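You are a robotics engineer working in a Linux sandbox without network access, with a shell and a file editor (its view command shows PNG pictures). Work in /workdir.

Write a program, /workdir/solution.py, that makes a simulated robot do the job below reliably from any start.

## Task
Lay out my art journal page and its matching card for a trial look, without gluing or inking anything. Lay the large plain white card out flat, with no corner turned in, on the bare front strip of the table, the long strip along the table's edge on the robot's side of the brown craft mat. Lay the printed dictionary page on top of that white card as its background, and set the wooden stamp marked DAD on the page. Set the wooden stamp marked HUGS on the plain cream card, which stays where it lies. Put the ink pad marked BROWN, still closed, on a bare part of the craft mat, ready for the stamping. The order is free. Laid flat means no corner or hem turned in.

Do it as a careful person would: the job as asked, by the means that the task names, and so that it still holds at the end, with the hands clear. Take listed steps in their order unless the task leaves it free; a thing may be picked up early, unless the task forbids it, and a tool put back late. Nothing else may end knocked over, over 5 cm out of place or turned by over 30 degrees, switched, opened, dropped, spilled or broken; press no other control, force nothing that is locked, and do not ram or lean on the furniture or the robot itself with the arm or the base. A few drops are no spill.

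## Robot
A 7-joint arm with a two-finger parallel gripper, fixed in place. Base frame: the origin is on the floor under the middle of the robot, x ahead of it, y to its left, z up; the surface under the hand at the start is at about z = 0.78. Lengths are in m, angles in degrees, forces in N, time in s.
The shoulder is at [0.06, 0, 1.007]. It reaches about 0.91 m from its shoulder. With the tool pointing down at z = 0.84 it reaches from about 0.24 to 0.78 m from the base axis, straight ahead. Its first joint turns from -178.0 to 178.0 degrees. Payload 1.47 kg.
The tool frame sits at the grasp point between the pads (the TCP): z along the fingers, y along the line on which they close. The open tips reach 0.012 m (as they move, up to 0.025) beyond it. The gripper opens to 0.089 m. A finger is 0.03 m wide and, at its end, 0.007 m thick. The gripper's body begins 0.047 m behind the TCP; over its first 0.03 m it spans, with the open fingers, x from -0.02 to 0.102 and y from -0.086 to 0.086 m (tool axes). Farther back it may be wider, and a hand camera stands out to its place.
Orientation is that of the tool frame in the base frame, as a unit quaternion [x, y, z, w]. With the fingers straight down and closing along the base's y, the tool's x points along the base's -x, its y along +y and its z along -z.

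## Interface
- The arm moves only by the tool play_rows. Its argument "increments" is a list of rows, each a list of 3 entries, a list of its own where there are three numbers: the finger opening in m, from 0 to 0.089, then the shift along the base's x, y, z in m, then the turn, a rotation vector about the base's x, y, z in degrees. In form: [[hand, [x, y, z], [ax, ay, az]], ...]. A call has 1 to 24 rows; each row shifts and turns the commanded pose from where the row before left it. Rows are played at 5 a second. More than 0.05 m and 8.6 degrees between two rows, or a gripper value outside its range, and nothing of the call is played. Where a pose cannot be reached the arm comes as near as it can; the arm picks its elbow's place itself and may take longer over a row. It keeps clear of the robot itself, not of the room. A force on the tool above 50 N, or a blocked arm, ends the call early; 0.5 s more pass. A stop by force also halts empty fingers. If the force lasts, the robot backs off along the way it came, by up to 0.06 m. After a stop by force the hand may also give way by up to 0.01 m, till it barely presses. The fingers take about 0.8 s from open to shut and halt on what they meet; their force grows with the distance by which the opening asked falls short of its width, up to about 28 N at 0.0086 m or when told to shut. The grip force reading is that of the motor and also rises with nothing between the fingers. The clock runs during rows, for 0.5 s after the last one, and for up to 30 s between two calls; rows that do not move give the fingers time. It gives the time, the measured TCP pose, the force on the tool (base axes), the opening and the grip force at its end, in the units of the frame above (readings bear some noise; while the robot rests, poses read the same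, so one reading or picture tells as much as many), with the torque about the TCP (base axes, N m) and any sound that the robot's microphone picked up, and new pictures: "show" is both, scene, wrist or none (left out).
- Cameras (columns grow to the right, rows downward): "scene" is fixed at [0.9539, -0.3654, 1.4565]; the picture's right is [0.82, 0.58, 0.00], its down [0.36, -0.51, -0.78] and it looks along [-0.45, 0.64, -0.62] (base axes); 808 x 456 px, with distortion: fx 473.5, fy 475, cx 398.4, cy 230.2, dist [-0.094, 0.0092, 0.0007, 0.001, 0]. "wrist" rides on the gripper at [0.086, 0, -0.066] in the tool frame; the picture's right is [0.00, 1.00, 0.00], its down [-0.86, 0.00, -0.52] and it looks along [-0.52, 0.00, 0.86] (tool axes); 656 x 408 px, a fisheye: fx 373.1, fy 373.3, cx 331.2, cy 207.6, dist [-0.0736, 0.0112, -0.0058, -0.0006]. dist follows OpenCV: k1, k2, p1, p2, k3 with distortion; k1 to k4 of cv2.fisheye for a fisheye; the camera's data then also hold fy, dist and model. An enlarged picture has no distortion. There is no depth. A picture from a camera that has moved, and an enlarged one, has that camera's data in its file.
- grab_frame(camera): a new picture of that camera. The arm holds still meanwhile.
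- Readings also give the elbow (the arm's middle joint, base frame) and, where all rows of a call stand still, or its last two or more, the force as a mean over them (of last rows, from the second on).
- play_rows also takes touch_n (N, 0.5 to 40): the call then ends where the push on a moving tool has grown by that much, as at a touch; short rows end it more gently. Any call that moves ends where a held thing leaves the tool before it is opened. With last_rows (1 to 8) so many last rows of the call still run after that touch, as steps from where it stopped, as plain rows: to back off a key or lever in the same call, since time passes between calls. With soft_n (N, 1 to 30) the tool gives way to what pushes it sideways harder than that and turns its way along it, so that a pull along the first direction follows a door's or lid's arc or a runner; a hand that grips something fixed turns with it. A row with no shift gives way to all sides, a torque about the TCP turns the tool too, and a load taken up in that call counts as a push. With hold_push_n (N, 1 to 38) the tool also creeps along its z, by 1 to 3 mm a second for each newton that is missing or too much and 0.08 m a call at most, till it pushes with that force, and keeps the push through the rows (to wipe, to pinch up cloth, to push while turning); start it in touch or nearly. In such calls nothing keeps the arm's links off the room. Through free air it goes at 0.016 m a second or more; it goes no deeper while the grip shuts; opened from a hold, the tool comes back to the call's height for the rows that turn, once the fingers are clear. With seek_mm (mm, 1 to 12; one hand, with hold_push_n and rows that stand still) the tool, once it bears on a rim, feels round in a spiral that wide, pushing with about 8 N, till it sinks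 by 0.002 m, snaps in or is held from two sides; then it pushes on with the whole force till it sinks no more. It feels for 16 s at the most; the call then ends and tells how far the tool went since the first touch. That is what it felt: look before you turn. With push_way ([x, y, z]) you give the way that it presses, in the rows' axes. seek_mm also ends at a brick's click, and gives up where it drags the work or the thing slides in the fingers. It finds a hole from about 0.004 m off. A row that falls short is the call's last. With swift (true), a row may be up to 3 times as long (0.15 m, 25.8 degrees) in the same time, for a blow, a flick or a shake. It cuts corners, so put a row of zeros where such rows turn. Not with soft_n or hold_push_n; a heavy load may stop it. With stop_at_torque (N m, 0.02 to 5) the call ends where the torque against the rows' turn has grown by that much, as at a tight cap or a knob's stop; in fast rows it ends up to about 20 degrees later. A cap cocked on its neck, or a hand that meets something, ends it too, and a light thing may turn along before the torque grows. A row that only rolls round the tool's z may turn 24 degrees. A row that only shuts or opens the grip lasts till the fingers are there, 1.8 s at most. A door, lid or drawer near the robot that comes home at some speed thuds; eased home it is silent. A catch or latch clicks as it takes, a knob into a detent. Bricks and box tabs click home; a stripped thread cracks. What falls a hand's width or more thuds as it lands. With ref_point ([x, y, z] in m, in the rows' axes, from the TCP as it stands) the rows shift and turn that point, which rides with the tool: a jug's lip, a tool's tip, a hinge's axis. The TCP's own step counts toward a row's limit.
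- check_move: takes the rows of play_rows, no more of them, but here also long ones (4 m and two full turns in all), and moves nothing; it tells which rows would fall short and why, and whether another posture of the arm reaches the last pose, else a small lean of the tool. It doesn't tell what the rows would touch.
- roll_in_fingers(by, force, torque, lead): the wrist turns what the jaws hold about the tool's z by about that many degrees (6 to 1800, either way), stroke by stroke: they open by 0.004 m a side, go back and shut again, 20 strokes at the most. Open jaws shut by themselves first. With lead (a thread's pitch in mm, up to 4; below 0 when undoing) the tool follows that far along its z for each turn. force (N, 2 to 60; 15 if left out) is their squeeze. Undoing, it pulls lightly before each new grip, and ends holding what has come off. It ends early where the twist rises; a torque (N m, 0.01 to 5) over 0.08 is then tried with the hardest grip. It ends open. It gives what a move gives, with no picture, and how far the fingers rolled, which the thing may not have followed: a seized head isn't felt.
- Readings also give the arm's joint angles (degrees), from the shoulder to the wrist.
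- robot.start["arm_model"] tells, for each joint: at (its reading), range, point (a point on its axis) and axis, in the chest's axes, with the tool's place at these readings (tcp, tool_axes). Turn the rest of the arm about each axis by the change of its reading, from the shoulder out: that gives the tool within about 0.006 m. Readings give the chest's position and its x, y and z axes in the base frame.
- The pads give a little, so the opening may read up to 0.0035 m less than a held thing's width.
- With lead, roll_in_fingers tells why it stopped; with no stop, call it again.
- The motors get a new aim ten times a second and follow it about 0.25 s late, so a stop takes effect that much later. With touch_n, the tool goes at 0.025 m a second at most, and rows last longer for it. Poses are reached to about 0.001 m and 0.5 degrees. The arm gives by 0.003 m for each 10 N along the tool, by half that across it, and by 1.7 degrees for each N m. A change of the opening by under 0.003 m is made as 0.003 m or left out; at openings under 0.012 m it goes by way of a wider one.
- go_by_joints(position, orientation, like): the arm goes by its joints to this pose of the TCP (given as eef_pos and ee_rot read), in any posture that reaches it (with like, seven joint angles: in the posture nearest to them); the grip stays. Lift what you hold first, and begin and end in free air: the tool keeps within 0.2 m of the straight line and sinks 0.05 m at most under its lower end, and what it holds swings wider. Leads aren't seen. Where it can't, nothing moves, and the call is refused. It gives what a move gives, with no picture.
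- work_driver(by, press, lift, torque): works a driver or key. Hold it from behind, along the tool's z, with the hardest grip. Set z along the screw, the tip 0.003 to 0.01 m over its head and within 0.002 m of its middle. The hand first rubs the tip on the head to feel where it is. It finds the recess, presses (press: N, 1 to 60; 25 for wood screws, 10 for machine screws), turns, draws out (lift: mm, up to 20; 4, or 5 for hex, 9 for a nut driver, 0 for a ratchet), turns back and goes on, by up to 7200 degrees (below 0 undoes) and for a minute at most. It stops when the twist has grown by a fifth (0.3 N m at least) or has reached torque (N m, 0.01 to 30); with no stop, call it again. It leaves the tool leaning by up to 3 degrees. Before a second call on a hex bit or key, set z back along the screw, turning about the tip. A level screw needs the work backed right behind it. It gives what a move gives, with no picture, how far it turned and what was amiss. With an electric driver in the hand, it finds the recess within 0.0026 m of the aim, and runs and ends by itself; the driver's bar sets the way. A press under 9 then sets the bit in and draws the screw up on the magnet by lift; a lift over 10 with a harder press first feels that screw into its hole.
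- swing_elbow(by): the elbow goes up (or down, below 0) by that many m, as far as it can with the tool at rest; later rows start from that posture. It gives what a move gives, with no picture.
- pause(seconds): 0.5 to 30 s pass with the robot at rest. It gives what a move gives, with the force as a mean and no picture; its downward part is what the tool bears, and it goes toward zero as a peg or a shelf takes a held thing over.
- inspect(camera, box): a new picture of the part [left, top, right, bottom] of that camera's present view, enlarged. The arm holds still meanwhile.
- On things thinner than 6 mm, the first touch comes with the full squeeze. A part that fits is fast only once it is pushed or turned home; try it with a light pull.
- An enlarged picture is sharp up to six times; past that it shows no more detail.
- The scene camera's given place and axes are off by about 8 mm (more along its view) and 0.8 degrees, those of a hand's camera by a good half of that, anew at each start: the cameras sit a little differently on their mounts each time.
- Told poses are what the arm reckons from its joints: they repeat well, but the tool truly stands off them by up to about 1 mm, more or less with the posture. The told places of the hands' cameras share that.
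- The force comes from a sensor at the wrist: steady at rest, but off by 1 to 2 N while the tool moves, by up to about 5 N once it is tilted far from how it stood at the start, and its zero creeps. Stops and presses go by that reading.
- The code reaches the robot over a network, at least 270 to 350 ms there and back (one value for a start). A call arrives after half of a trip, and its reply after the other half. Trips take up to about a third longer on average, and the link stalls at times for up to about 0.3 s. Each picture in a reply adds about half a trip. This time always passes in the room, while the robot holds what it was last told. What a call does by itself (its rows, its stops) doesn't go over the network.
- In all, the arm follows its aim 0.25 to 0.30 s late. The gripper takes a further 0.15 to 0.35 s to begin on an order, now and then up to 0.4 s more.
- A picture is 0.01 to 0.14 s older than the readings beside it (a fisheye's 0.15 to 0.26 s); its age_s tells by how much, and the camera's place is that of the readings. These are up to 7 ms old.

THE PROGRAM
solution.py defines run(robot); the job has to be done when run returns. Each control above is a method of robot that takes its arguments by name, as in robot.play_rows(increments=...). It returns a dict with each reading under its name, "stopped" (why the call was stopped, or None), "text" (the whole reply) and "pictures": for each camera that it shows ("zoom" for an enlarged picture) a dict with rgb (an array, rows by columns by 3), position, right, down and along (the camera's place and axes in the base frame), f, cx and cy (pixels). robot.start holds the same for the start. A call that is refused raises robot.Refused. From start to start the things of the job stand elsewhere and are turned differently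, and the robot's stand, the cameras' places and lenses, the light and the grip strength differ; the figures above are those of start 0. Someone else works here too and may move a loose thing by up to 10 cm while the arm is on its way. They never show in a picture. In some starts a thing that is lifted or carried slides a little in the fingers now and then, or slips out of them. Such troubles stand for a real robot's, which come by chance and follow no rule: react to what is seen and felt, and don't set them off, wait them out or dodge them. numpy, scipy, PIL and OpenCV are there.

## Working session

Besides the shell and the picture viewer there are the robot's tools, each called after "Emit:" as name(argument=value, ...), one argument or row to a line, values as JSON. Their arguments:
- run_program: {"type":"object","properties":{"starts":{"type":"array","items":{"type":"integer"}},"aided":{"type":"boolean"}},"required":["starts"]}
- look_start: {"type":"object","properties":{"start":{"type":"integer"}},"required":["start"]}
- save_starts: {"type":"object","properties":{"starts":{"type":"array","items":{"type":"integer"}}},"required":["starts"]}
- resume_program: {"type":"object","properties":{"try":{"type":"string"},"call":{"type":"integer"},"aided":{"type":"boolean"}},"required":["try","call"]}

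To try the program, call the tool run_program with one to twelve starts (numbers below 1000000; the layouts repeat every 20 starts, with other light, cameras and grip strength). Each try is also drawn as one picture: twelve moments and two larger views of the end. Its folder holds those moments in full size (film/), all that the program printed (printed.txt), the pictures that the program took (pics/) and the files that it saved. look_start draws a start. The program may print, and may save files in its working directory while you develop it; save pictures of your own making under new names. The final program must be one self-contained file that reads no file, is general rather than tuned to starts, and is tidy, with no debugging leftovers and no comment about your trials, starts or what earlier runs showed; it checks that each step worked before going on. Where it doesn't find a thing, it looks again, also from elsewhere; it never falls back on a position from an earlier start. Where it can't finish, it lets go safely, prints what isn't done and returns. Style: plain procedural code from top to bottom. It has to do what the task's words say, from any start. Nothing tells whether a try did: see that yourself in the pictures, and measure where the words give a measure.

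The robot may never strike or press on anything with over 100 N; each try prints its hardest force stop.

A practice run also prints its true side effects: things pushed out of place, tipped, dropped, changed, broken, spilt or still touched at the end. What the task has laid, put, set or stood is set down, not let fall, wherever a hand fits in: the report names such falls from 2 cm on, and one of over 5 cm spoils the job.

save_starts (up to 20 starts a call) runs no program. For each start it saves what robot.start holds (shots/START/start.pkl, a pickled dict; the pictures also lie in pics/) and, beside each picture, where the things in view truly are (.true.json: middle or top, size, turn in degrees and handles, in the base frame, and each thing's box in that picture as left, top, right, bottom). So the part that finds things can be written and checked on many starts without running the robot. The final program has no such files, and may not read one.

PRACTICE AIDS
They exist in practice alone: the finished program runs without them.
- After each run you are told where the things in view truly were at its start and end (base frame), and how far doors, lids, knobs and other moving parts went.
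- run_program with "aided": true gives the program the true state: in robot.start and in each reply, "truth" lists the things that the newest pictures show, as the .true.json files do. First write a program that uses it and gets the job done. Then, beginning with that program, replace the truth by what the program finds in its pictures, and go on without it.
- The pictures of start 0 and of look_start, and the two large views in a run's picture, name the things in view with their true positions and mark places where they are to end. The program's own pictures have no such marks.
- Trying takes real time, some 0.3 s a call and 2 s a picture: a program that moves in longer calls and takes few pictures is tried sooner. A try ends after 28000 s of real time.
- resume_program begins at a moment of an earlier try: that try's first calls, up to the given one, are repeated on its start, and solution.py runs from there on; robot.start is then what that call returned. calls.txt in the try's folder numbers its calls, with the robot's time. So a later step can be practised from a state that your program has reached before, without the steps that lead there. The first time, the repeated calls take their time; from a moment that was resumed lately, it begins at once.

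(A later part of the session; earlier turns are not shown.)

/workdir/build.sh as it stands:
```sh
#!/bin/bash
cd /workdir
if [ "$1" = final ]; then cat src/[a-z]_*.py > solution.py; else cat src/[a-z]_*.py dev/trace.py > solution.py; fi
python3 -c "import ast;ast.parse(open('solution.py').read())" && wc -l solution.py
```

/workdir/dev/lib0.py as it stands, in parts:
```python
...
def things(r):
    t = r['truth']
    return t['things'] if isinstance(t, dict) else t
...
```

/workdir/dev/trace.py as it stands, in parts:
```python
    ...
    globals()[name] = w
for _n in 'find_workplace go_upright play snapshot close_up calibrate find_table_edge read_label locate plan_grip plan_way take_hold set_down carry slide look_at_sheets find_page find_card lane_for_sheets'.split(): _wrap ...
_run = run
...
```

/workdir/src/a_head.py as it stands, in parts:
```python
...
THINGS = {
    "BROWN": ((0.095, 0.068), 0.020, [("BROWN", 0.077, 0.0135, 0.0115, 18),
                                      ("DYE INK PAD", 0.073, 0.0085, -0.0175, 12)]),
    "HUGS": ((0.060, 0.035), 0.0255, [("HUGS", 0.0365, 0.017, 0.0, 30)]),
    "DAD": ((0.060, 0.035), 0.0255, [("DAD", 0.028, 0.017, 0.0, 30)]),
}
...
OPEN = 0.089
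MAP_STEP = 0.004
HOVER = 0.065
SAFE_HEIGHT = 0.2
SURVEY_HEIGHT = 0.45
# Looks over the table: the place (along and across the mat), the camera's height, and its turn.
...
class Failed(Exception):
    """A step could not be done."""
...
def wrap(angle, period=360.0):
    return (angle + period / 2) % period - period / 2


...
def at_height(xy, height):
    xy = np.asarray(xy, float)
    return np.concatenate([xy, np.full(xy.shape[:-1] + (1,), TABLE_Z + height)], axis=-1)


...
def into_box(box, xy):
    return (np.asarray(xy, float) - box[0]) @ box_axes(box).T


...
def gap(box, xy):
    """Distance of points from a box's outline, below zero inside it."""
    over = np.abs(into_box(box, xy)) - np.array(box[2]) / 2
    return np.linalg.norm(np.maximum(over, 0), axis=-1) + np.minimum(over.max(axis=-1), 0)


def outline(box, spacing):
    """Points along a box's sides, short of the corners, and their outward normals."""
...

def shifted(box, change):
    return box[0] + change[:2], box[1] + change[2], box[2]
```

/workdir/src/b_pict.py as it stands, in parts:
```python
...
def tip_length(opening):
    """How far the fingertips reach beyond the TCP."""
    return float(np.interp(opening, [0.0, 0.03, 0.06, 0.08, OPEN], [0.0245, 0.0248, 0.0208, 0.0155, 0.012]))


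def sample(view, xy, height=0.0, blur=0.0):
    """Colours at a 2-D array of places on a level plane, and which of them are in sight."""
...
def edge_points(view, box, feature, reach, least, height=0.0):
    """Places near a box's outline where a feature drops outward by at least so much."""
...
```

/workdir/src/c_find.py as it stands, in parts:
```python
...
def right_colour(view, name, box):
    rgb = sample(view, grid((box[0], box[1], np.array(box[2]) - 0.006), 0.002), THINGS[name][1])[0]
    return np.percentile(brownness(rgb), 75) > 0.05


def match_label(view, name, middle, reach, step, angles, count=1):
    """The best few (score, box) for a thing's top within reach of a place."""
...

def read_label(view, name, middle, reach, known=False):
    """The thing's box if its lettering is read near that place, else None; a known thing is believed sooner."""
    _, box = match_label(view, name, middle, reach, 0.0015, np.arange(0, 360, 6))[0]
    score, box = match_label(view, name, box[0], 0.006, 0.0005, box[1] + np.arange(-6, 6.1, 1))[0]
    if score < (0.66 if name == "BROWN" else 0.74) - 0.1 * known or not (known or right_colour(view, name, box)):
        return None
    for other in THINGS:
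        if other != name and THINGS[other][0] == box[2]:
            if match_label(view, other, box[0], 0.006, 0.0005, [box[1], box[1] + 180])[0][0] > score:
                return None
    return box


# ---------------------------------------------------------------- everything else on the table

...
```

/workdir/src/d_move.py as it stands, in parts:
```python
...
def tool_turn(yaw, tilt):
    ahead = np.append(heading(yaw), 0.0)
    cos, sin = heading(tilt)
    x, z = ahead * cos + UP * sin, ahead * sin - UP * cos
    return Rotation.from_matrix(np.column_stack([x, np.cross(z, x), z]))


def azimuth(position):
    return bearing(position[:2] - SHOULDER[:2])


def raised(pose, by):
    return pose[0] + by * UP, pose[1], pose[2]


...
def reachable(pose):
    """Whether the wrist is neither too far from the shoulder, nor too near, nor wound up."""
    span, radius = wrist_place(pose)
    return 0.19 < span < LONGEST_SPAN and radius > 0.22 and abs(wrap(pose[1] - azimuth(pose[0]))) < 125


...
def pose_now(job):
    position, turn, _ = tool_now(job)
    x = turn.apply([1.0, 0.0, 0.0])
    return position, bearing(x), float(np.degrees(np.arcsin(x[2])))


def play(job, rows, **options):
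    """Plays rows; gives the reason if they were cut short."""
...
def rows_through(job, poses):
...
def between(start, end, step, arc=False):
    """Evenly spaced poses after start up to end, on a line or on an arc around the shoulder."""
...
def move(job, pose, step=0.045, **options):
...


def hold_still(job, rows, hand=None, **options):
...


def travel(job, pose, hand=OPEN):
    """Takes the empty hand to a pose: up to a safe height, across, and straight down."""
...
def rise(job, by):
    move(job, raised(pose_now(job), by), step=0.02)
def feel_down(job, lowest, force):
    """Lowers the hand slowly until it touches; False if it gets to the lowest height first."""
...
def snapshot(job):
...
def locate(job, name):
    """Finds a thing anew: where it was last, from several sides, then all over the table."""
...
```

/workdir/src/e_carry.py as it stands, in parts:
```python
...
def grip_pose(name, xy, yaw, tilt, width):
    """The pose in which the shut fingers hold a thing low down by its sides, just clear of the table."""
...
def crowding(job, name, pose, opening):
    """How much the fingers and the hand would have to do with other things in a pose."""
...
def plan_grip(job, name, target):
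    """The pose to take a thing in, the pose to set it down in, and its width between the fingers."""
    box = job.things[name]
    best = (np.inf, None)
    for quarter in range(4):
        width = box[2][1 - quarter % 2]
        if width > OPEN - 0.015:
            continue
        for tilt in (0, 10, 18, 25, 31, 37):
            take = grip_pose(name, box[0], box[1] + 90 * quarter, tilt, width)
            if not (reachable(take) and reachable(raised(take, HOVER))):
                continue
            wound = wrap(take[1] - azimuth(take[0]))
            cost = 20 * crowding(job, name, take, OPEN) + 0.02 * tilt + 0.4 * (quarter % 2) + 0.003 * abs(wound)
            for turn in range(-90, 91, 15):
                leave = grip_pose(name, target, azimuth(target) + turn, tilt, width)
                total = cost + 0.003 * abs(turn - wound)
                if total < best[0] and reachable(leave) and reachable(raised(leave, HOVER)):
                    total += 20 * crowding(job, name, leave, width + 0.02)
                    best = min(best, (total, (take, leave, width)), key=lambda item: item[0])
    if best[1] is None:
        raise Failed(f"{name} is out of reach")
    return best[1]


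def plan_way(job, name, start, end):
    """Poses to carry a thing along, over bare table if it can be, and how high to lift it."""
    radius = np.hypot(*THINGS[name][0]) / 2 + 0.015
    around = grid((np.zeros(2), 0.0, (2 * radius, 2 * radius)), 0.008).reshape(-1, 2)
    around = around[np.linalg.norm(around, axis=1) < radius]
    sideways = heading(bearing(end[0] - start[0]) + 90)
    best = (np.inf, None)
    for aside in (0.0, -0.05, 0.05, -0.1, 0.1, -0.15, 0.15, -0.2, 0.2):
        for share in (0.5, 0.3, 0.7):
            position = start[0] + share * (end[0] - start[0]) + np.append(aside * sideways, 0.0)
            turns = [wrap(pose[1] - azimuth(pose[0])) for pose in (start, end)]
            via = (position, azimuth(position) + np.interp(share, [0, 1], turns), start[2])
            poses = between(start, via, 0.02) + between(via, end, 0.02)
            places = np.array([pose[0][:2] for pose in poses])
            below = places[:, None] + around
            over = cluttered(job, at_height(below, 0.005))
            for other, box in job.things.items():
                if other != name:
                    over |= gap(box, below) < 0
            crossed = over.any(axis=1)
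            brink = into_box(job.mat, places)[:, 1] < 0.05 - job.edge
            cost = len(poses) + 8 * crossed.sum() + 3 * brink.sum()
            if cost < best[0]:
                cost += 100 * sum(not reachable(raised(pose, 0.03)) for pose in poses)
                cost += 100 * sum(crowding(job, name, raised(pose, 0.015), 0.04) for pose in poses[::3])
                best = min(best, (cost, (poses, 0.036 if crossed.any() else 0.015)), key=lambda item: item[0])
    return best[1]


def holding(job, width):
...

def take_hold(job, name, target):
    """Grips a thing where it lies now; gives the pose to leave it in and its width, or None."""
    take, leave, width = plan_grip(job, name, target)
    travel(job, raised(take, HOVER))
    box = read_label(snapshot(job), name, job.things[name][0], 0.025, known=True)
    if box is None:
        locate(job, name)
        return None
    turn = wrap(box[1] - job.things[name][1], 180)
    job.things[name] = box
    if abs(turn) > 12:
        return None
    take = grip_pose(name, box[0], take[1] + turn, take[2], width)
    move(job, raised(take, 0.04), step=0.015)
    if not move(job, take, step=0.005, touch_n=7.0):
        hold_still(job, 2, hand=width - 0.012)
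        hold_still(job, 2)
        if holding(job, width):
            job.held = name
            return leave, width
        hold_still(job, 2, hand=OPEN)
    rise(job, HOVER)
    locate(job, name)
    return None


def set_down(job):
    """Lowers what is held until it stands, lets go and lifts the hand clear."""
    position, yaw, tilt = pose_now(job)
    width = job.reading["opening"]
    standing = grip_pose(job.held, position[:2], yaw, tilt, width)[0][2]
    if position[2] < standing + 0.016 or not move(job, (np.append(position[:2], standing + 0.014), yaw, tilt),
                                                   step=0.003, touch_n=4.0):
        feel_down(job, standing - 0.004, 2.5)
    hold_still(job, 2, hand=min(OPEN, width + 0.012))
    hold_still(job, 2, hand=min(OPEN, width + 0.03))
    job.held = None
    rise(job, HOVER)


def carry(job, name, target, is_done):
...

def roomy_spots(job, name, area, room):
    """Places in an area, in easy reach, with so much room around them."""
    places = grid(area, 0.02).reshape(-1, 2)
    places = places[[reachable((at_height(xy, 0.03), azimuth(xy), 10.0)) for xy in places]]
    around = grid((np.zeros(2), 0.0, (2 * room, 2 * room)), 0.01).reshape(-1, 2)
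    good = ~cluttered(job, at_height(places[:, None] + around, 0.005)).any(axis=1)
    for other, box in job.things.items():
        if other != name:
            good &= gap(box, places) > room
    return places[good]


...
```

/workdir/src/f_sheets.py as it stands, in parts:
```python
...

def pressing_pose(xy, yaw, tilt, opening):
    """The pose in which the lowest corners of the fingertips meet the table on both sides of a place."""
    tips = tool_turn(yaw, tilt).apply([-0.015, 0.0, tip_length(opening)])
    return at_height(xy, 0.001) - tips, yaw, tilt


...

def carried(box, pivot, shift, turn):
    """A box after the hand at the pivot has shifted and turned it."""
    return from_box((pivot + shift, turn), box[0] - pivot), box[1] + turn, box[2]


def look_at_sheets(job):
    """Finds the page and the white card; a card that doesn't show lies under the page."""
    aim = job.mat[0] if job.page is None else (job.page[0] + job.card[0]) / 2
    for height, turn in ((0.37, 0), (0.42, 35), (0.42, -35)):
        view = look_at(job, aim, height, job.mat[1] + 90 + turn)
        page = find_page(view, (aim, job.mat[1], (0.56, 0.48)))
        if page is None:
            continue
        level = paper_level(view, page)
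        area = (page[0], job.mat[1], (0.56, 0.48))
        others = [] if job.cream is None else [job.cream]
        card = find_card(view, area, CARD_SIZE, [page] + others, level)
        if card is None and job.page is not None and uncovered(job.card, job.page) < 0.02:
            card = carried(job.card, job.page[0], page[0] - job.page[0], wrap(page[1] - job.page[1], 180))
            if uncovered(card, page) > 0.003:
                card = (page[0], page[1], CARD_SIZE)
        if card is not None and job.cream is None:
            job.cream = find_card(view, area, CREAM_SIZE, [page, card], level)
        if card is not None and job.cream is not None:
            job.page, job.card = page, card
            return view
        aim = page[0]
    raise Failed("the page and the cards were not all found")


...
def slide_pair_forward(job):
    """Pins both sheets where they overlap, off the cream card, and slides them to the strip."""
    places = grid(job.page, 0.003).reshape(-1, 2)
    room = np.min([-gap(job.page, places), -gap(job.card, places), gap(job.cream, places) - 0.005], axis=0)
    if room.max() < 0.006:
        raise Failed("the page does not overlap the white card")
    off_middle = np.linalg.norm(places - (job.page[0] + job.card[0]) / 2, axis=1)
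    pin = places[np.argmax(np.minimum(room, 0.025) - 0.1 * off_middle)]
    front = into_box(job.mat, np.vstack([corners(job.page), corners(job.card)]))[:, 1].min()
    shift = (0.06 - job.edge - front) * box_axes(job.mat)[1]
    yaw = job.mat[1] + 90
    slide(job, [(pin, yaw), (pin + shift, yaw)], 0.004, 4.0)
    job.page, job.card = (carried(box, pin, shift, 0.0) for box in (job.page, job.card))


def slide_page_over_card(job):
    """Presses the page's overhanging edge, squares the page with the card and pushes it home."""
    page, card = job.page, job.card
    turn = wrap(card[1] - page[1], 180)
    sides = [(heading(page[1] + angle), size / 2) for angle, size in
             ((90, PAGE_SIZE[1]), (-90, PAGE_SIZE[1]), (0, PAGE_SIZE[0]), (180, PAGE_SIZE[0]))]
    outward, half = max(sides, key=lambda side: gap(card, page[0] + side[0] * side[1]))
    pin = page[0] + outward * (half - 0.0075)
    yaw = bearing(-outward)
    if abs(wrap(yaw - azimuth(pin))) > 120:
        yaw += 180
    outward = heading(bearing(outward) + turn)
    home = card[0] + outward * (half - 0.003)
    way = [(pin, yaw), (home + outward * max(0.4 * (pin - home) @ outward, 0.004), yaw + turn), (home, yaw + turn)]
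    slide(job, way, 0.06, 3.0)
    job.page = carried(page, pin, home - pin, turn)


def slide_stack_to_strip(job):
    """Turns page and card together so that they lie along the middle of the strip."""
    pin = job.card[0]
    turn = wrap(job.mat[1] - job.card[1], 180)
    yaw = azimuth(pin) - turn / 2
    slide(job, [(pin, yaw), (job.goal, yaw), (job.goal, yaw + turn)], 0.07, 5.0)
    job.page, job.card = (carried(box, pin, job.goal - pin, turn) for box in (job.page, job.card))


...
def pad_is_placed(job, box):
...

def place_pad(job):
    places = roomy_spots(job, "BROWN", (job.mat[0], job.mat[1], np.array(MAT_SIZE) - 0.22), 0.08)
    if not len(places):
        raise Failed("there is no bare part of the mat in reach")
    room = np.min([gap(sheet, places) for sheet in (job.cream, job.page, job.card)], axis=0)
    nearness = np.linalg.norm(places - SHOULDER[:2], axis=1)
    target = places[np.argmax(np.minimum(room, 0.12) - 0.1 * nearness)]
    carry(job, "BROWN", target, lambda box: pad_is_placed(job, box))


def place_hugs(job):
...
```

```bash
cd /workdir
python3 - <<'E'
def sub(f,a,b):
    s=open(f).read(); assert s.count(a)>=1,(f,a); open(f,'w').write(s.replace(a,b))
def rep(f,start,end,new):
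    s=open(f).read(); i=s.index(start); j=s.index(end,i); open(f,'w').write(s[:i]+new+s[j:])
f='src/c_find.py'
rep(f,"def read_label","# ---------------------------------------------------------------- everything else",'''def sharp_match(view, name, middle, reach):
    _, box = match_label(view, name, middle, reach, 0.0015, np.arange(0, 360, 6))[0]
    return match_label(view, name, box[0], 0.006, 0.0005, box[1] + np.arange(-6, 6.1, 1))[0]


def read_label(view, name, middle, reach):
    """The thing's box if its lettering is read near that place, else None."""
    score, box = sharp_match(view, name, middle, reach)
    if score < (0.66 if name == "BROWN" else 0.74) or not right_colour(view, name, box):
        return None
    for other in THINGS:
        if other != name and THINGS[other][0] == box[2]:
            if match_label(view, other, box[0], 0.006, 0.0005, [box[1], box[1] + 180])[0][0] > score:
                return None
    return box


def confirm_label(view, name, expected, reach):
    """The thing's box if it lies as expected within reach, else None; glare may hide some of its letters."""
    score, box = sharp_match(view, name, expected[0], 0.02)
    agrees = np.linalg.norm(box[0] - expected[0]) < reach and abs(wrap(box[1] - expected[1])) < 6
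    return box if agrees and score > 0.38 else None


''')
f='src/e_carry.py'
sub(f,"(0, 10, 18, 25, 31, 37)","(0, 10, 18, 25, 31, 37, 43)")
sub(f,'over bare table if it can be, and how high to lift it."""','over bare table if it can be, in case it slips."""')
sub(f,'''            poses = between(start, via, 0.02) + between(via, end, 0.02)
''','''            poses = [raised(pose, LIFT) for pose in between(start, via, 0.02) + between(via, end, 0.02)]
''')
rep(f,"            crossed = over.any","    return best[1]",'''            brink = into_box(job.mat, places)[:, 1] < 0.05 - job.edge
            cost = len(poses) + 8 * over.any(axis=1).sum() + 3 * brink.sum()
            if cost < best[0]:
                cost += 100 * sum(not reachable(pose) for pose in poses)
                cost += 100 * sum(crowding(job, name, raised(pose, -0.02), 0.04) for pose in poses[::3])
                best = min(best, (cost, poses), key=lambda item: item[0])
''')
rep(f,"def take_hold","def roomy_spots",'''def take_hold(job, name, target):
    """Grips a thing, looking twice on the way down; gives the pose to leave it in and its width, or None."""
    take, leave, width = plan_grip(job, name, target)
    travel(job, raised(take, HOVER))
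    for reach in (0.012, 0.004):
        box = confirm_label(snapshot(job), name, job.things[name], reach)
        if box is None:
            return None
        take = grip_pose(name, box[0], take[1] + wrap(box[1] - job.things[name][1]), take[2], width)
        job.things[name] = box
        move(job, raised(take, 0.04), step=0.008)
    if not move(job, take, step=0.004, touch_n=7.0):
        hold_still(job, 2, hand=width - 0.012)
        hold_still(job, 2)
        if holding(job, width):
            job.held = name
            return leave, width
        hold_still(job, 2, hand=OPEN)
    rise(job, HOVER)
    return None


def set_down(job):
    """Lowers what is held until it stands, wherever it sits in the fingers, lets go and lifts the hand clear."""
    position, yaw, tilt = pose_now(job)
    width = job.reading["opening"]
    standing = grip_pose(job.held, position[:2], yaw, tilt, width)[0][2]
    near = (np.append(position[:2], standing + 0.02), yaw, tilt)
    if position[2] < near[0][2] + 0.002 or not move(job, near, step=0.003, touch_n=4.0):
        feel_down(job, standing - 0.004, 2.5)
    hold_still(job, 2, hand=min(OPEN, width + 0.012))
    hold_still(job, 2, hand=min(OPEN, width + 0.03))
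    job.held = None
    rise(job, HOVER)


def carry(job, name, target, is_done):
    """Takes a thing to a target, and takes it again until a picture shows it where it should be."""
    if name not in job.things:
        locate(job, name)
    for _ in range(10):
        if is_done(job.things[name]):
            return
        held = take_hold(job, name, target)
        if held is None:
            locate(job, name)
            continue
        leave, width = held
        start, box = pose_now(job), job.things[name]
        play(job, rows_through(job, between(start, raised(start, LIFT), 0.008) + plan_way(job, name, start, leave)))
        position, yaw, _ = pose_now(job)
        job.things[name] = carried(box, start[0][:2], (position - start[0])[:2], yaw - start[1])
        if holding(job, width):
            set_down(job)
        else:
            job.held = None
            rise(job, HOVER)
        hold_still(job, 2, hand=OPEN)
        job.things[name] = confirm_label(snapshot(job), name, job.things[name], 0.012) or locate(job, name)
    if not is_done(job.things[name]):
        raise Failed(f"{name} could not be set in its place")


''')
sub('src/a_head.py',"HOVER = 0.065\n","HOVER = 0.065\nLIFT = 0.04\n")
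f='src/f_sheets.py'
s=open(f).read()
i=s.index("def carried"); j=s.index("def look_at_sheets")
car=s[i:j]; s=s[:i]+s[j:]; open(f,'w').write(s)
sub('src/a_head.py',"def shifted(box",car+"def shifted(box")
rep(f,"def pressing_pose","def look_at_sheets",'''def pressing_poses(way, height, opening):
    """Poses in which the fingertips' lowest corners meet a surface on both sides of each (place, yaw)."""
    for tilt in (12, 17, 22, 28):
        poses = [(at_height(xy, height) - tool_turn(yaw, tilt).apply([-0.015, 0.0, tip_length(opening)]), yaw, tilt)
                 for xy, yaw in way]
        if all(reachable(pose) for pose in poses):
            return poses
    raise Failed("a place to press is out of reach")


def sheets_unmoved(job, view):
    """Whether the edges of the page and the card that are in sight lie where they were found."""
    for sheet, other in ((job.page, job.card), (job.card, job.page)):
        points, normals = outline(sheet, 0.005)
        seen = sample(view, points[:, None] + [[-0.008], [0.008]] * normals[:, None])[1].all(axis=1)
        expected = np.sum(seen & (gap(other, points) > 0.01))
        found = edge_points(view, sheet, whiteness, 0.006, 0.05)
        if expected > 15 and np.sum((gap(other, found) > 0.006) & (np.abs(gap(sheet, found)) < 0.005)) < 0.6 * expected:
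            return False
    return True


def slide(job, way, opening, force):
    """Presses the fingertips down at the first (place, yaw) of a way and slides them along it.

    Gives False, and presses nothing, if the sheets have been moved since they were found.
    """
    poses = pressing_poses(way, 0.001, opening)
    travel(job, raised(poses[0], HOVER), hand=opening)
    move(job, raised(poses[0], 0.04), step=0.008)
    if not sheets_unmoved(job, snapshot(job)):
        return False
    move(job, raised(poses[0], 0.006), step=0.012)
    push = dict(hold_push_n=force, push_way=[0.0, 0.0, -1.0])
    feel_down(job, poses[0][0][2] - 0.004, 1.5)
    hold_still(job, 4, **push)
    rows = []
    for start, end in zip(poses, poses[1:]):
        steps = [start] + between(start, end, 0.008)
        rows += [[job.hand, (b[0] - a[0]).tolist(), [0.0, 0.0, wrap(b[1] - a[1])]] for a, b in zip(steps, steps[1:])]
    stop = play(job, rows, **push)
    move(job, raised(pose_now(job), 0.04), step=0.008)
    if stop:
        raise Failed(f"a slide was cut short ({stop})")
    return True


''')
sub(f,'''    slide(job, [(pin, yaw), (pin + shift, yaw)], 0.004, 4.0)
    job.page,''','''    if slide(job, [(pin, yaw), (pin + shift, yaw)], 0.004, 4.0):
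        job.page,''')
sub(f,'''    slide(job, way, 0.06, 3.0)
    job.page =''','''    if slide(job, way, 0.06, 3.0):
        job.page =''')
sub(f,'''    slide(job, [(pin, yaw), (job.goal, yaw), (job.goal, yaw + turn)], 0.07, 5.0)
    job.page,''','''    if slide(job, [(pin, yaw), (job.goal, yaw), (job.goal, yaw + turn)], 0.07, 5.0):
        job.page,''')
sub(f,'''    carry(job, "BROWN", target, lambda box: pad_is_placed(job, box))
''','''    carry(job, "BROWN", target, lambda box: pad_is_placed(job, box))
    feel_lid(job)
''')
sub(f,"def place_pad(job):",'''def feel_lid(job):
    """Touches the pad's lid from above, which settles it if the grip has raised it, and checks its height."""
    middle = job.things["BROWN"][0]
    shut, = pressing_poses([(middle, azimuth(middle))], THINGS["BROWN"][1], 0.004)
    travel(job, raised(shut, 0.04), hand=0.004)
    move(job, raised(shut, 0.008), step=0.008)
    touched = feel_down(job, shut[0][2] - 0.004, 2.0)
    height = pose_now(job)[0][2] - shut[0][2]
    rise(job, 0.04)
    if not touched or height > 0.004:
        raise Failed("the ink pad's lid was not felt where a shut lid would be")


def place_pad(job):''')
sub('dev/trace.py',"read_label locate","read_label confirm_label sheets_unmoved feel_lid locate")
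E
./build.sh
```

```text
1272 solution.py
```

Emit:
run_program(
  starts=[0,1,5,6,8,12],
)

```text
start 0: the program ran to its end; ended at 342 s after 181 calls; force stops 0; side effects: none; picture: runs/009_start0/film.png
truly, at the start (base frame, m): white journal card middle [0.545, 0.559, 0.781], its own corners [[0.423, 0.541, 0.781], [0.518, 0.438, 0.781], [0.667, 0.576, 0.781], [0.573, 0.679, 0.781]], 100% lying open; table front strip top [0.361, 0.29, 0.78], turned -45.0 degrees; dictionary page middle [0.64, 0.502, 0.781], its own corners [[0.518, 0.469, 0.781], [0.641, 0.375, 0.783], [0.761, 0.536, 0.783], [0.639, 0.629, 0.781]], 100% lying open; rubber stamp middle [0.304, 0.487, 0.793], turned 47.0 degrees; rubber stamp middle [0.8, 0.036, 0.793], turned 18.0 degrees; cream card panel middle [0.694, 0.468, 0.781], its own corners [[0.616, 0.407, 0.781], [0.722, 0.374, 0.781], [0.771, 0.528, 0.781], [0.665, 0.562, 0.781]], 100% lying open; ink pad middle [0.56, 0.098, 0.788], turned -27.0 degrees; craft mat top [0.58, 0.552, 0.78], turned -45.0 degrees; brown ink pad lid middle [0.56, 0.098, 0.798], turned to -0.0 degrees (shut 0.0, open 105.0)
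truly, at the end (base frame, m): white journal card middle [0.367, 0.305, 0.78], its own corners [[0.343, 0.426, 0.78], [0.245, 0.326, 0.781], [0.39, 0.184, 0.78], [0.488, 0.284, 0.78]], 100% lying open; table front strip top [0.361, 0.29, 0.78], turned -45.0 degrees; dictionary page middle [0.358, 0.297, 0.781], its own corners [[0.339, 0.422, 0.781], [0.231, 0.311, 0.783], [0.377, 0.172, 0.783], [0.483, 0.282, 0.781]], 100% lying open; rubber stamp middle [0.358, 0.296, 0.793], turned 30.0 degrees; rubber stamp middle [0.694, 0.47, 0.794], turned 52.0 degrees; cream card panel middle [0.694, 0.467, 0.781], its own corners [[0.616, 0.407, 0.781], [0.722, 0.373, 0.781], [0.771, 0.527, 0.781], [0.666, 0.561, 0.781]], 100% lying open; ink pad middle [0.526, 0.511, 0.789], turned 17.0 degrees; craft mat top [0.58, 0.552, 0.78], turned -45.0 degrees; brown ink pad lid middle [0.526, 0.511, 0.798], turned to -0.0 degrees (shut 0.0, open 105.0); marker middle [0.731, 0.348, 0.787], turned -28.0 degrees; burnisher middle [0.327, 0.688, 0.783], turned 42.0 degrees; marker cap middle [0.758, 0.401, 0.787], turned -28.0 degrees; glue stick cap middle [0.466, 0.828, 0.863], turned -45.0 degrees; glue stick middle [0.466, 0.828, 0.823], turned -45.0 degrees
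truly, parts that move: brown ink pad lid turns from 0 (shut) to 105 (open) degrees: -0 at the start, -0 to -0 on the way, -0 at the end; screw handle turns from 0 (shut) to 360 (open) degrees: 0 at the start, 0 to 0 on the way, 0 at the end; press crank turns from 0 (shut) to 360 (open) degrees: -0 at the start, -0 to -0 on the way, -0 at the end; blue ink pad lid turns from 0 (shut) to 105 (open) degrees: -0 at the start, -0 to -0 on the way, -0 at the end; embossing folder turns from 0 (shut) to 97 (open) degrees: -0 at the start, -0 to -0 on the way, -0 at the end; press carriage slides from 0 (shut) to 265 (open) mm: -0 at the start, -0 to -0 on the way, -0 at the end; press platen slides from 0 (shut) to 41 (open) mm: 0 at the start, 0 to 0 on the way, 0 at the end
The trial layout is done.

start 1: the program ran to its end; ended at 307 s after 141 calls; force stops 0; side effects: none; picture: runs/009_start1/film.png
truly, at the start (base frame, m): white journal card middle [0.51, 0.594, 0.781], its own corners [[0.388, 0.577, 0.781], [0.482, 0.474, 0.781], [0.632, 0.611, 0.781], [0.537, 0.714, 0.781]], 100% lying open; table front strip top [0.325, 0.325, 0.78], turned -45.0 degrees; dictionary page middle [0.604, 0.537, 0.781], its own corners [[0.482, 0.504, 0.781], [0.606, 0.41, 0.783], [0.726, 0.571, 0.783], [0.604, 0.664, 0.781]], 100% lying open; rubber stamp middle [0.08, 0.606, 0.793], turned -28.0 degrees; rubber stamp middle [0.829, 0.181, 0.793], turned -118.0 degrees; cream card panel middle [0.658, 0.503, 0.781], its own corners [[0.581, 0.442, 0.781], [0.687, 0.409, 0.781], [0.736, 0.563, 0.781], [0.63, 0.597, 0.781]], 100% lying open; ink pad middle [0.588, 0.169, 0.788], turned 111.0 degrees; craft mat top [0.544, 0.587, 0.78], turned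 -45.0 degrees
truly, at the end (base frame, m): white journal card middle [0.334, 0.335, 0.78], its own corners [[0.314, 0.457, 0.78], [0.214, 0.36, 0.781], [0.354, 0.214, 0.78], [0.455, 0.311, 0.78]], 100% lying open; table front strip top [0.325, 0.325, 0.78], turned -45.0 degrees; dictionary page middle [0.328, 0.333, 0.781], its own corners [[0.31, 0.458, 0.781], [0.202, 0.347, 0.783], [0.347, 0.208, 0.783], [0.454, 0.318, 0.781]], 100% lying open; rubber stamp middle [0.331, 0.335, 0.793], turned -69.0 degrees; rubber stamp middle [0.66, 0.502, 0.794], turned -95.0 degrees; cream card panel middle [0.659, 0.507, 0.781], its own corners [[0.584, 0.443, 0.781], [0.691, 0.414, 0.781], [0.734, 0.57, 0.781], [0.627, 0.6, 0.781]], 100% lying open; ink pad middle [0.488, 0.545, 0.789], turned 141.0 degrees; craft mat top [0.544, 0.587, 0.78], turned -45.0 degrees; brown ink pad lid middle [0.488, 0.545, 0.798], turned to -0.0 degrees (shut 0.0, open 105.0); marker middle [0.695, 0.383, 0.787], turned -28.0 degrees; marker cap middle [0.723, 0.436, 0.787], turned -28.0 degrees; burnisher middle [0.291, 0.723, 0.783], turned 42.0 degrees; glue stick cap middle [0.431, 0.863, 0.863], turned -45.0 degrees; glue stick middle [0.431, 0.863, 0.823], turned -45.0 degrees
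truly, parts that move: brown ink pad lid turns from 0 (shut) to 105 (open) degrees: -0 at the start, -0 to -0 on the way, -0 at the end; screw handle turns from 0 (shut) to 360 (open) degrees: 0 at the start, 0 to 0 on the way, 0 at the end; press crank turns from 0 (shut) to 360 (open) degrees: -0 at the start, -0 to -0 on the way, -0 at the end; blue ink pad lid turns from 0 (shut) to 105 (open) degrees: -0 at the start, -0 to -0 on the way, -0 at the end; press platen slides from 0 (shut) to 41 (open) mm: 0 at the start, 0 to 0 on the way, 0 at the end; embossing folder turns from 0 (shut) to 97 (open) degrees: -0 at the start, -0 to -0 on the way, -0 at the end; press carriage slides from 0 (shut) to 265 (open) mm: -0 at the start, -0 to -0 on the way, -0 at the end
The trial layout is done.

start 5: the program ran to its end; ended at 283 s after 131 calls; force stops 0; side effects: none; picture: runs/009_start5/film.png
truly, at the start (base frame, m): white journal card middle [0.439, 0.594, 0.781], its own corners [[0.317, 0.577, 0.781], [0.412, 0.474, 0.781], [0.561, 0.611, 0.781], [0.467, 0.714, 0.781]], 100% lying open; table front strip top [0.254, 0.325, 0.78], turned -45.0 degrees; dictionary page middle [0.534, 0.537, 0.781], its own corners [[0.412, 0.504, 0.781], [0.535, 0.41, 0.783], [0.655, 0.571, 0.783], [0.533, 0.664, 0.781]], 100% lying open; rubber stamp middle [0.094, 0.514, 0.793], turned 166.0 degrees; rubber stamp middle [0.767, 0.278, 0.793], turned 25.0 degrees; cream card panel middle [0.588, 0.503, 0.781], its own corners [[0.51, 0.442, 0.781], [0.616, 0.409, 0.781], [0.665, 0.563, 0.781], [0.559, 0.597, 0.781]], 100% lying open; ink pad middle [0.497, 0.032, 0.788], turned -143.0 degrees; craft mat top [0.474, 0.587, 0.78], turned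 -45.0 degrees; burnisher middle [0.221, 0.723, 0.783], turned 42.0 degrees
truly, at the end (base frame, m): white journal card middle [0.259, 0.342, 0.78], its own corners [[0.235, 0.463, 0.78], [0.138, 0.363, 0.781], [0.283, 0.221, 0.78], [0.381, 0.322, 0.78]], 100% lying open; table front strip top [0.254, 0.325, 0.78], turned -45.0 degrees; dictionary page middle [0.251, 0.334, 0.781], its own corners [[0.232, 0.459, 0.781], [0.124, 0.347, 0.783], [0.27, 0.209, 0.783], [0.376, 0.32, 0.781]], 100% lying open; rubber stamp middle [0.254, 0.341, 0.793], turned 135.0 degrees; rubber stamp middle [0.589, 0.503, 0.794], turned 43.0 degrees; cream card panel middle [0.588, 0.504, 0.781], its own corners [[0.511, 0.443, 0.781], [0.617, 0.41, 0.781], [0.666, 0.564, 0.781], [0.56, 0.598, 0.781]], 100% lying open; ink pad middle [0.419, 0.547, 0.789], turned -79.0 degrees; craft mat top [0.474, 0.587, 0.78], turned -45.0 degrees; brown ink pad lid middle [0.419, 0.547, 0.798], turned to -0.0 degrees (shut 0.0, open 105.0)
truly, parts that move: screw handle turns from 0 (shut) to 360 (open) degrees: 0 at the start, 0 to 0 on the way, 0 at the end; brown ink pad lid turns from 0 (shut) to 105 (open) degrees: -0 at the start, -0 to 0.1 on the way, -0 at the end; press crank turns from 0 (shut) to 360 (open) degrees: -0 at the start, -0 to -0 on the way, -0 at the end; blue ink pad lid turns from 0 (shut) to 105 (open) degrees: -0 at the start, -0 to -0 on the way, -0 at the end; press platen slides from 0 (shut) to 41 (open) mm: 0 at the start, 0 to 0 on the way, 0 at the end; embossing folder turns from 0 (shut) to 97 (open) degrees: -0 at the start, -0 to -0 on the way, -0 at the end; press carriage slides from 0 (shut) to 265 (open) mm: -0 at the start, -0 to -0 on the way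, -0 at the end
The trial layout is done.

start 6: the program ran to its end; ended at 312 s after 156 calls; force stops 0; side effects: none; picture: runs/009_start6/film.png
truly, at the start (base frame, m): white journal card middle [0.404, 0.558, 0.781], its own corners [[0.282, 0.541, 0.781], [0.376, 0.438, 0.781], [0.526, 0.575, 0.781], [0.432, 0.678, 0.781]], 100% lying open; table front strip top [0.219, 0.29, 0.78], turned -45.0 degrees; dictionary page middle [0.499, 0.502, 0.781], its own corners [[0.376, 0.468, 0.781], [0.5, 0.375, 0.783], [0.62, 0.536, 0.783], [0.498, 0.628, 0.781]], 100% lying open; rubber stamp middle [0.015, 0.555, 0.793], turned 72.0 degrees; rubber stamp middle [0.67, 0.088, 0.793], turned 37.0 degrees; cream card panel middle [0.553, 0.467, 0.781], its own corners [[0.475, 0.407, 0.781], [0.581, 0.373, 0.781], [0.63, 0.528, 0.781], [0.524, 0.561, 0.781]], 100% lying open; ink pad middle [0.332, 0.088, 0.788], turned -36.0 degrees; craft mat top [0.438, 0.552, 0.78], turned -45.0 degrees; brown ink pad lid middle [0.332, 0.088, 0.798], turned to -0.0 degrees (shut 0.0, open 105.0); marker middle [0.589, 0.348, 0.787], turned -28.0 degrees; marker cap middle [0.617, 0.401, 0.787], turned -28.0 degrees
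truly, at the end (base frame, m): white journal card middle [0.222, 0.305, 0.78], its own corners [[0.197, 0.425, 0.78], [0.101, 0.324, 0.781], [0.248, 0.184, 0.78], [0.344, 0.285, 0.78]], 100% lying open; table front strip top [0.219, 0.29, 0.78], turned -45.0 degrees; dictionary page middle [0.213, 0.295, 0.781], its own corners [[0.195, 0.421, 0.781], [0.087, 0.309, 0.783], [0.232, 0.171, 0.783], [0.339, 0.281, 0.781]], 100% lying open; rubber stamp middle [0.212, 0.296, 0.793], turned 18.0 degrees; rubber stamp middle [0.553, 0.47, 0.794], turned 74.0 degrees; cream card panel middle [0.553, 0.467, 0.781], its own corners [[0.475, 0.407, 0.781], [0.581, 0.373, 0.781], [0.63, 0.528, 0.781], [0.524, 0.561, 0.781]], 100% lying open; ink pad middle [0.383, 0.51, 0.789], turned -3.0 degrees; craft mat top [0.438, 0.552, 0.78], turned -45.0 degrees; brown ink pad lid middle [0.383, 0.51, 0.798], turned to -0.0 degrees (shut 0.0, open 105.0); marker middle [0.589, 0.348, 0.787], turned -28.0 degrees; marker cap middle [0.617, 0.401, 0.787], turned -28.0 degrees; burnisher middle [0.186, 0.688, 0.783], turned 42.0 degrees; glue stick cap middle [0.325, 0.827, 0.863], turned -45.0 degrees; glue stick middle [0.325, 0.827, 0.823], turned -45.0 degrees
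truly, parts that move: brown ink pad lid turns from 0 (shut) to 105 (open) degrees: -0 at the start, -0 to 0.1 on the way, -0 at the end; screw handle turns from 0 (shut) to 360 (open) degrees: 0 at the start, 0 to 0 on the way, 0 at the end; press platen slides from 0 (shut) to 41 (open) mm: 0 at the start, 0 to 0 on the way, 0 at the end; press crank turns from 0 (shut) to 360 (open) degrees: -0 at the start, -0 to -0 on the way, -0 at the end; blue ink pad lid turns from 0 (shut) to 105 (open) degrees: -0 at the start, -0 to -0 on the way, -0 at the end; embossing folder turns from 0 (shut) to 97 (open) degrees: -0 at the start, -0 to -0 on the way, -0 at the end; press carriage slides from 0 (shut) to 265 (open) mm: -0 at the start, -0 to -0 on the way, -0 at the end; press roller turns from 0 (shut) to 360 (open) degrees: -0 at the start, -0 to -0 on the way, -0 at the end
The trial layout is done.

start 8: the program ran to its end; ended at 297 s after 150 calls; force stops 0; side effects: none; picture: runs/009_start8/film.png
truly, at the start (base frame, m): white journal card middle [0.475, 0.558, 0.781], its own corners [[0.353, 0.541, 0.781], [0.447, 0.438, 0.781], [0.597, 0.575, 0.781], [0.502, 0.678, 0.781]], 100% lying open; table front strip top [0.29, 0.29, 0.78], turned -45.0 degrees; dictionary page middle [0.569, 0.502, 0.781], its own corners [[0.447, 0.468, 0.781], [0.571, 0.375, 0.783], [0.691, 0.536, 0.783], [0.569, 0.628, 0.781]], 100% lying open; rubber stamp middle [0.034, 0.498, 0.793], turned 42.0 degrees; rubber stamp middle [0.745, 0.281, 0.793], turned -60.0 degrees; cream card panel middle [0.623, 0.467, 0.781], its own corners [[0.546, 0.407, 0.781], [0.652, 0.373, 0.781], [0.701, 0.528, 0.781], [0.595, 0.561, 0.781]], 100% lying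 open; ink pad middle [0.411, 0.243, 0.788], turned -2.0 degrees; craft mat top [0.509, 0.552, 0.78], turned -45.0 degrees; brown ink pad lid middle [0.411, 0.243, 0.798], turned to -0.0 degrees (shut 0.0, open 105.0)
truly, at the end (base frame, m): white journal card middle [0.297, 0.306, 0.78], its own corners [[0.273, 0.427, 0.78], [0.175, 0.327, 0.781], [0.321, 0.185, 0.78], [0.418, 0.285, 0.78]], 100% lying open; table front strip top [0.29, 0.29, 0.78], turned -45.0 degrees; dictionary page middle [0.292, 0.301, 0.781], its own corners [[0.273, 0.426, 0.781], [0.165, 0.314, 0.783], [0.312, 0.176, 0.783], [0.418, 0.287, 0.781]], 100% lying open; rubber stamp middle [0.295, 0.304, 0.793], turned 7.0 degrees; rubber stamp middle [0.624, 0.468, 0.794], turned -50.0 degrees; cream card panel middle [0.623, 0.467, 0.781], its own corners [[0.546, 0.407, 0.781], [0.652, 0.373, 0.781], [0.701, 0.528, 0.781], [0.595, 0.561, 0.781]], 100% lying open; ink pad middle [0.454, 0.511, 0.789], turned 22.0 degrees; craft mat top [0.509, 0.552, 0.78], turned -45.0 degrees; brown ink pad lid middle [0.454, 0.511, 0.798], turned to -0.0 degrees (shut 0.0, open 105.0); marker middle [0.66, 0.348, 0.787], turned -28.0 degrees; burnisher middle [0.256, 0.688, 0.783], turned 42.0 degrees; marker cap middle [0.688, 0.401, 0.787], turned -28.0 degrees; glue stick cap middle [0.396, 0.827, 0.863], turned -45.0 degrees; glue stick middle [0.396, 0.827, 0.823], turned -45.0 degrees
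truly, parts that move: brown ink pad lid turns from 0 (shut) to 105 (open) degrees: -0 at the start, -0 to 0.1 on the way, -0 at the end; screw handle turns from 0 (shut) to 360 (open) degrees: 0 at the start, 0 to 0 on the way, 0 at the end; press crank turns from 0 (shut) to 360 (open) degrees: -0 at the start, -0 to -0 on the way, -0 at the end; blue ink pad lid turns from 0 (shut) to 105 (open) degrees: -0 at the start, -0 to -0 on the way, -0 at the end
The trial layout is done.

start 12: the program ran to its end; ended at 314 s after 151 calls; force stops 0; side effects: none; picture: runs/009_start12/film.png
truly, at the start (base frame, m): white journal card middle [0.475, 0.559, 0.781], its own corners [[0.353, 0.541, 0.781], [0.447, 0.438, 0.781], [0.597, 0.576, 0.781], [0.502, 0.679, 0.781]], 100% lying open; table front strip top [0.29, 0.29, 0.78], turned -45.0 degrees; dictionary page middle [0.569, 0.502, 0.781], its own corners [[0.447, 0.469, 0.781], [0.571, 0.375, 0.783], [0.691, 0.536, 0.783], [0.569, 0.629, 0.781]], 100% lying open; rubber stamp middle [0.198, 0.506, 0.793], turned 137.0 degrees; rubber stamp middle [0.794, 0.079, 0.793], turned -162.0 degrees; cream card panel middle [0.623, 0.468, 0.781], its own corners [[0.546, 0.407, 0.781], [0.652, 0.374, 0.781], [0.701, 0.528, 0.781], [0.595, 0.562, 0.781]], 100% lying open; ink pad middle [0.511, -0.046, 0.788], turned -102.0 degrees; craft mat top [0.509, 0.552, 0.78], turned -45.0 degrees; burnisher middle [0.256, 0.688, 0.783], turned 42.0 degrees; marker middle [0.66, 0.348, 0.787], turned -28.0 degrees
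truly, at the end (base frame, m): white journal card middle [0.294, 0.302, 0.78], its own corners [[0.271, 0.423, 0.78], [0.173, 0.324, 0.781], [0.317, 0.181, 0.78], [0.416, 0.28, 0.78]], 100% lying open; table front strip top [0.29, 0.29, 0.78], turned -45.0 degrees; dictionary page middle [0.288, 0.29, 0.781], its own corners [[0.278, 0.416, 0.781], [0.162, 0.312, 0.783], [0.298, 0.164, 0.783], [0.412, 0.267, 0.781]], 100% lying open; rubber stamp middle [0.292, 0.297, 0.793], turned 112.0 degrees; rubber stamp middle [0.624, 0.469, 0.794], turned -125.0 degrees; cream card panel middle [0.623, 0.467, 0.781], its own corners [[0.545, 0.406, 0.781], [0.651, 0.373, 0.781], [0.7, 0.527, 0.781], [0.594, 0.561, 0.781]], 100% lying open; ink pad middle [0.46, 0.44, 0.789], turned -44.0 degrees; craft mat top [0.509, 0.552, 0.78], turned -45.0 degrees; brown ink pad lid middle [0.46, 0.44, 0.798], turned to -0.0 degrees (shut 0.0, open 105.0); marker middle [0.66, 0.348, 0.787], turned -28.0 degrees; marker cap middle [0.688, 0.401, 0.787], turned -28.0 degrees; burnisher middle [0.256, 0.688, 0.783], turned 42.0 degrees
truly, parts that move: screw handle turns from 0 (shut) to 360 (open) degrees: 0 at the start, 0 to 0 on the way, 0 at the end; brown ink pad lid turns from 0 (shut) to 105 (open) degrees: -0 at the start, -0 to 11.1 on the way, -0 at the end; press crank turns from 0 (shut) to 360 (open) degrees: -0 at the start, -0 to -0 on the way, -0 at the end; blue ink pad lid turns from 0 (shut) to 105 (open) degrees: -0 at the start, -0 to -0 on the way, -0 at the end; press platen slides from 0 (shut) to 41 (open) mm: 0 at the start, 0 to 0 on the way, 0 at the end; embossing folder turns from 0 (shut) to 97 (open) degrees: -0 at the start, -0 to -0 on the way, -0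 at the end; press carriage slides from 0 (shut) to 265 (open) mm: -0 at the start, -0 to -0 on the way, -0 at the end
The trial layout is done.
```

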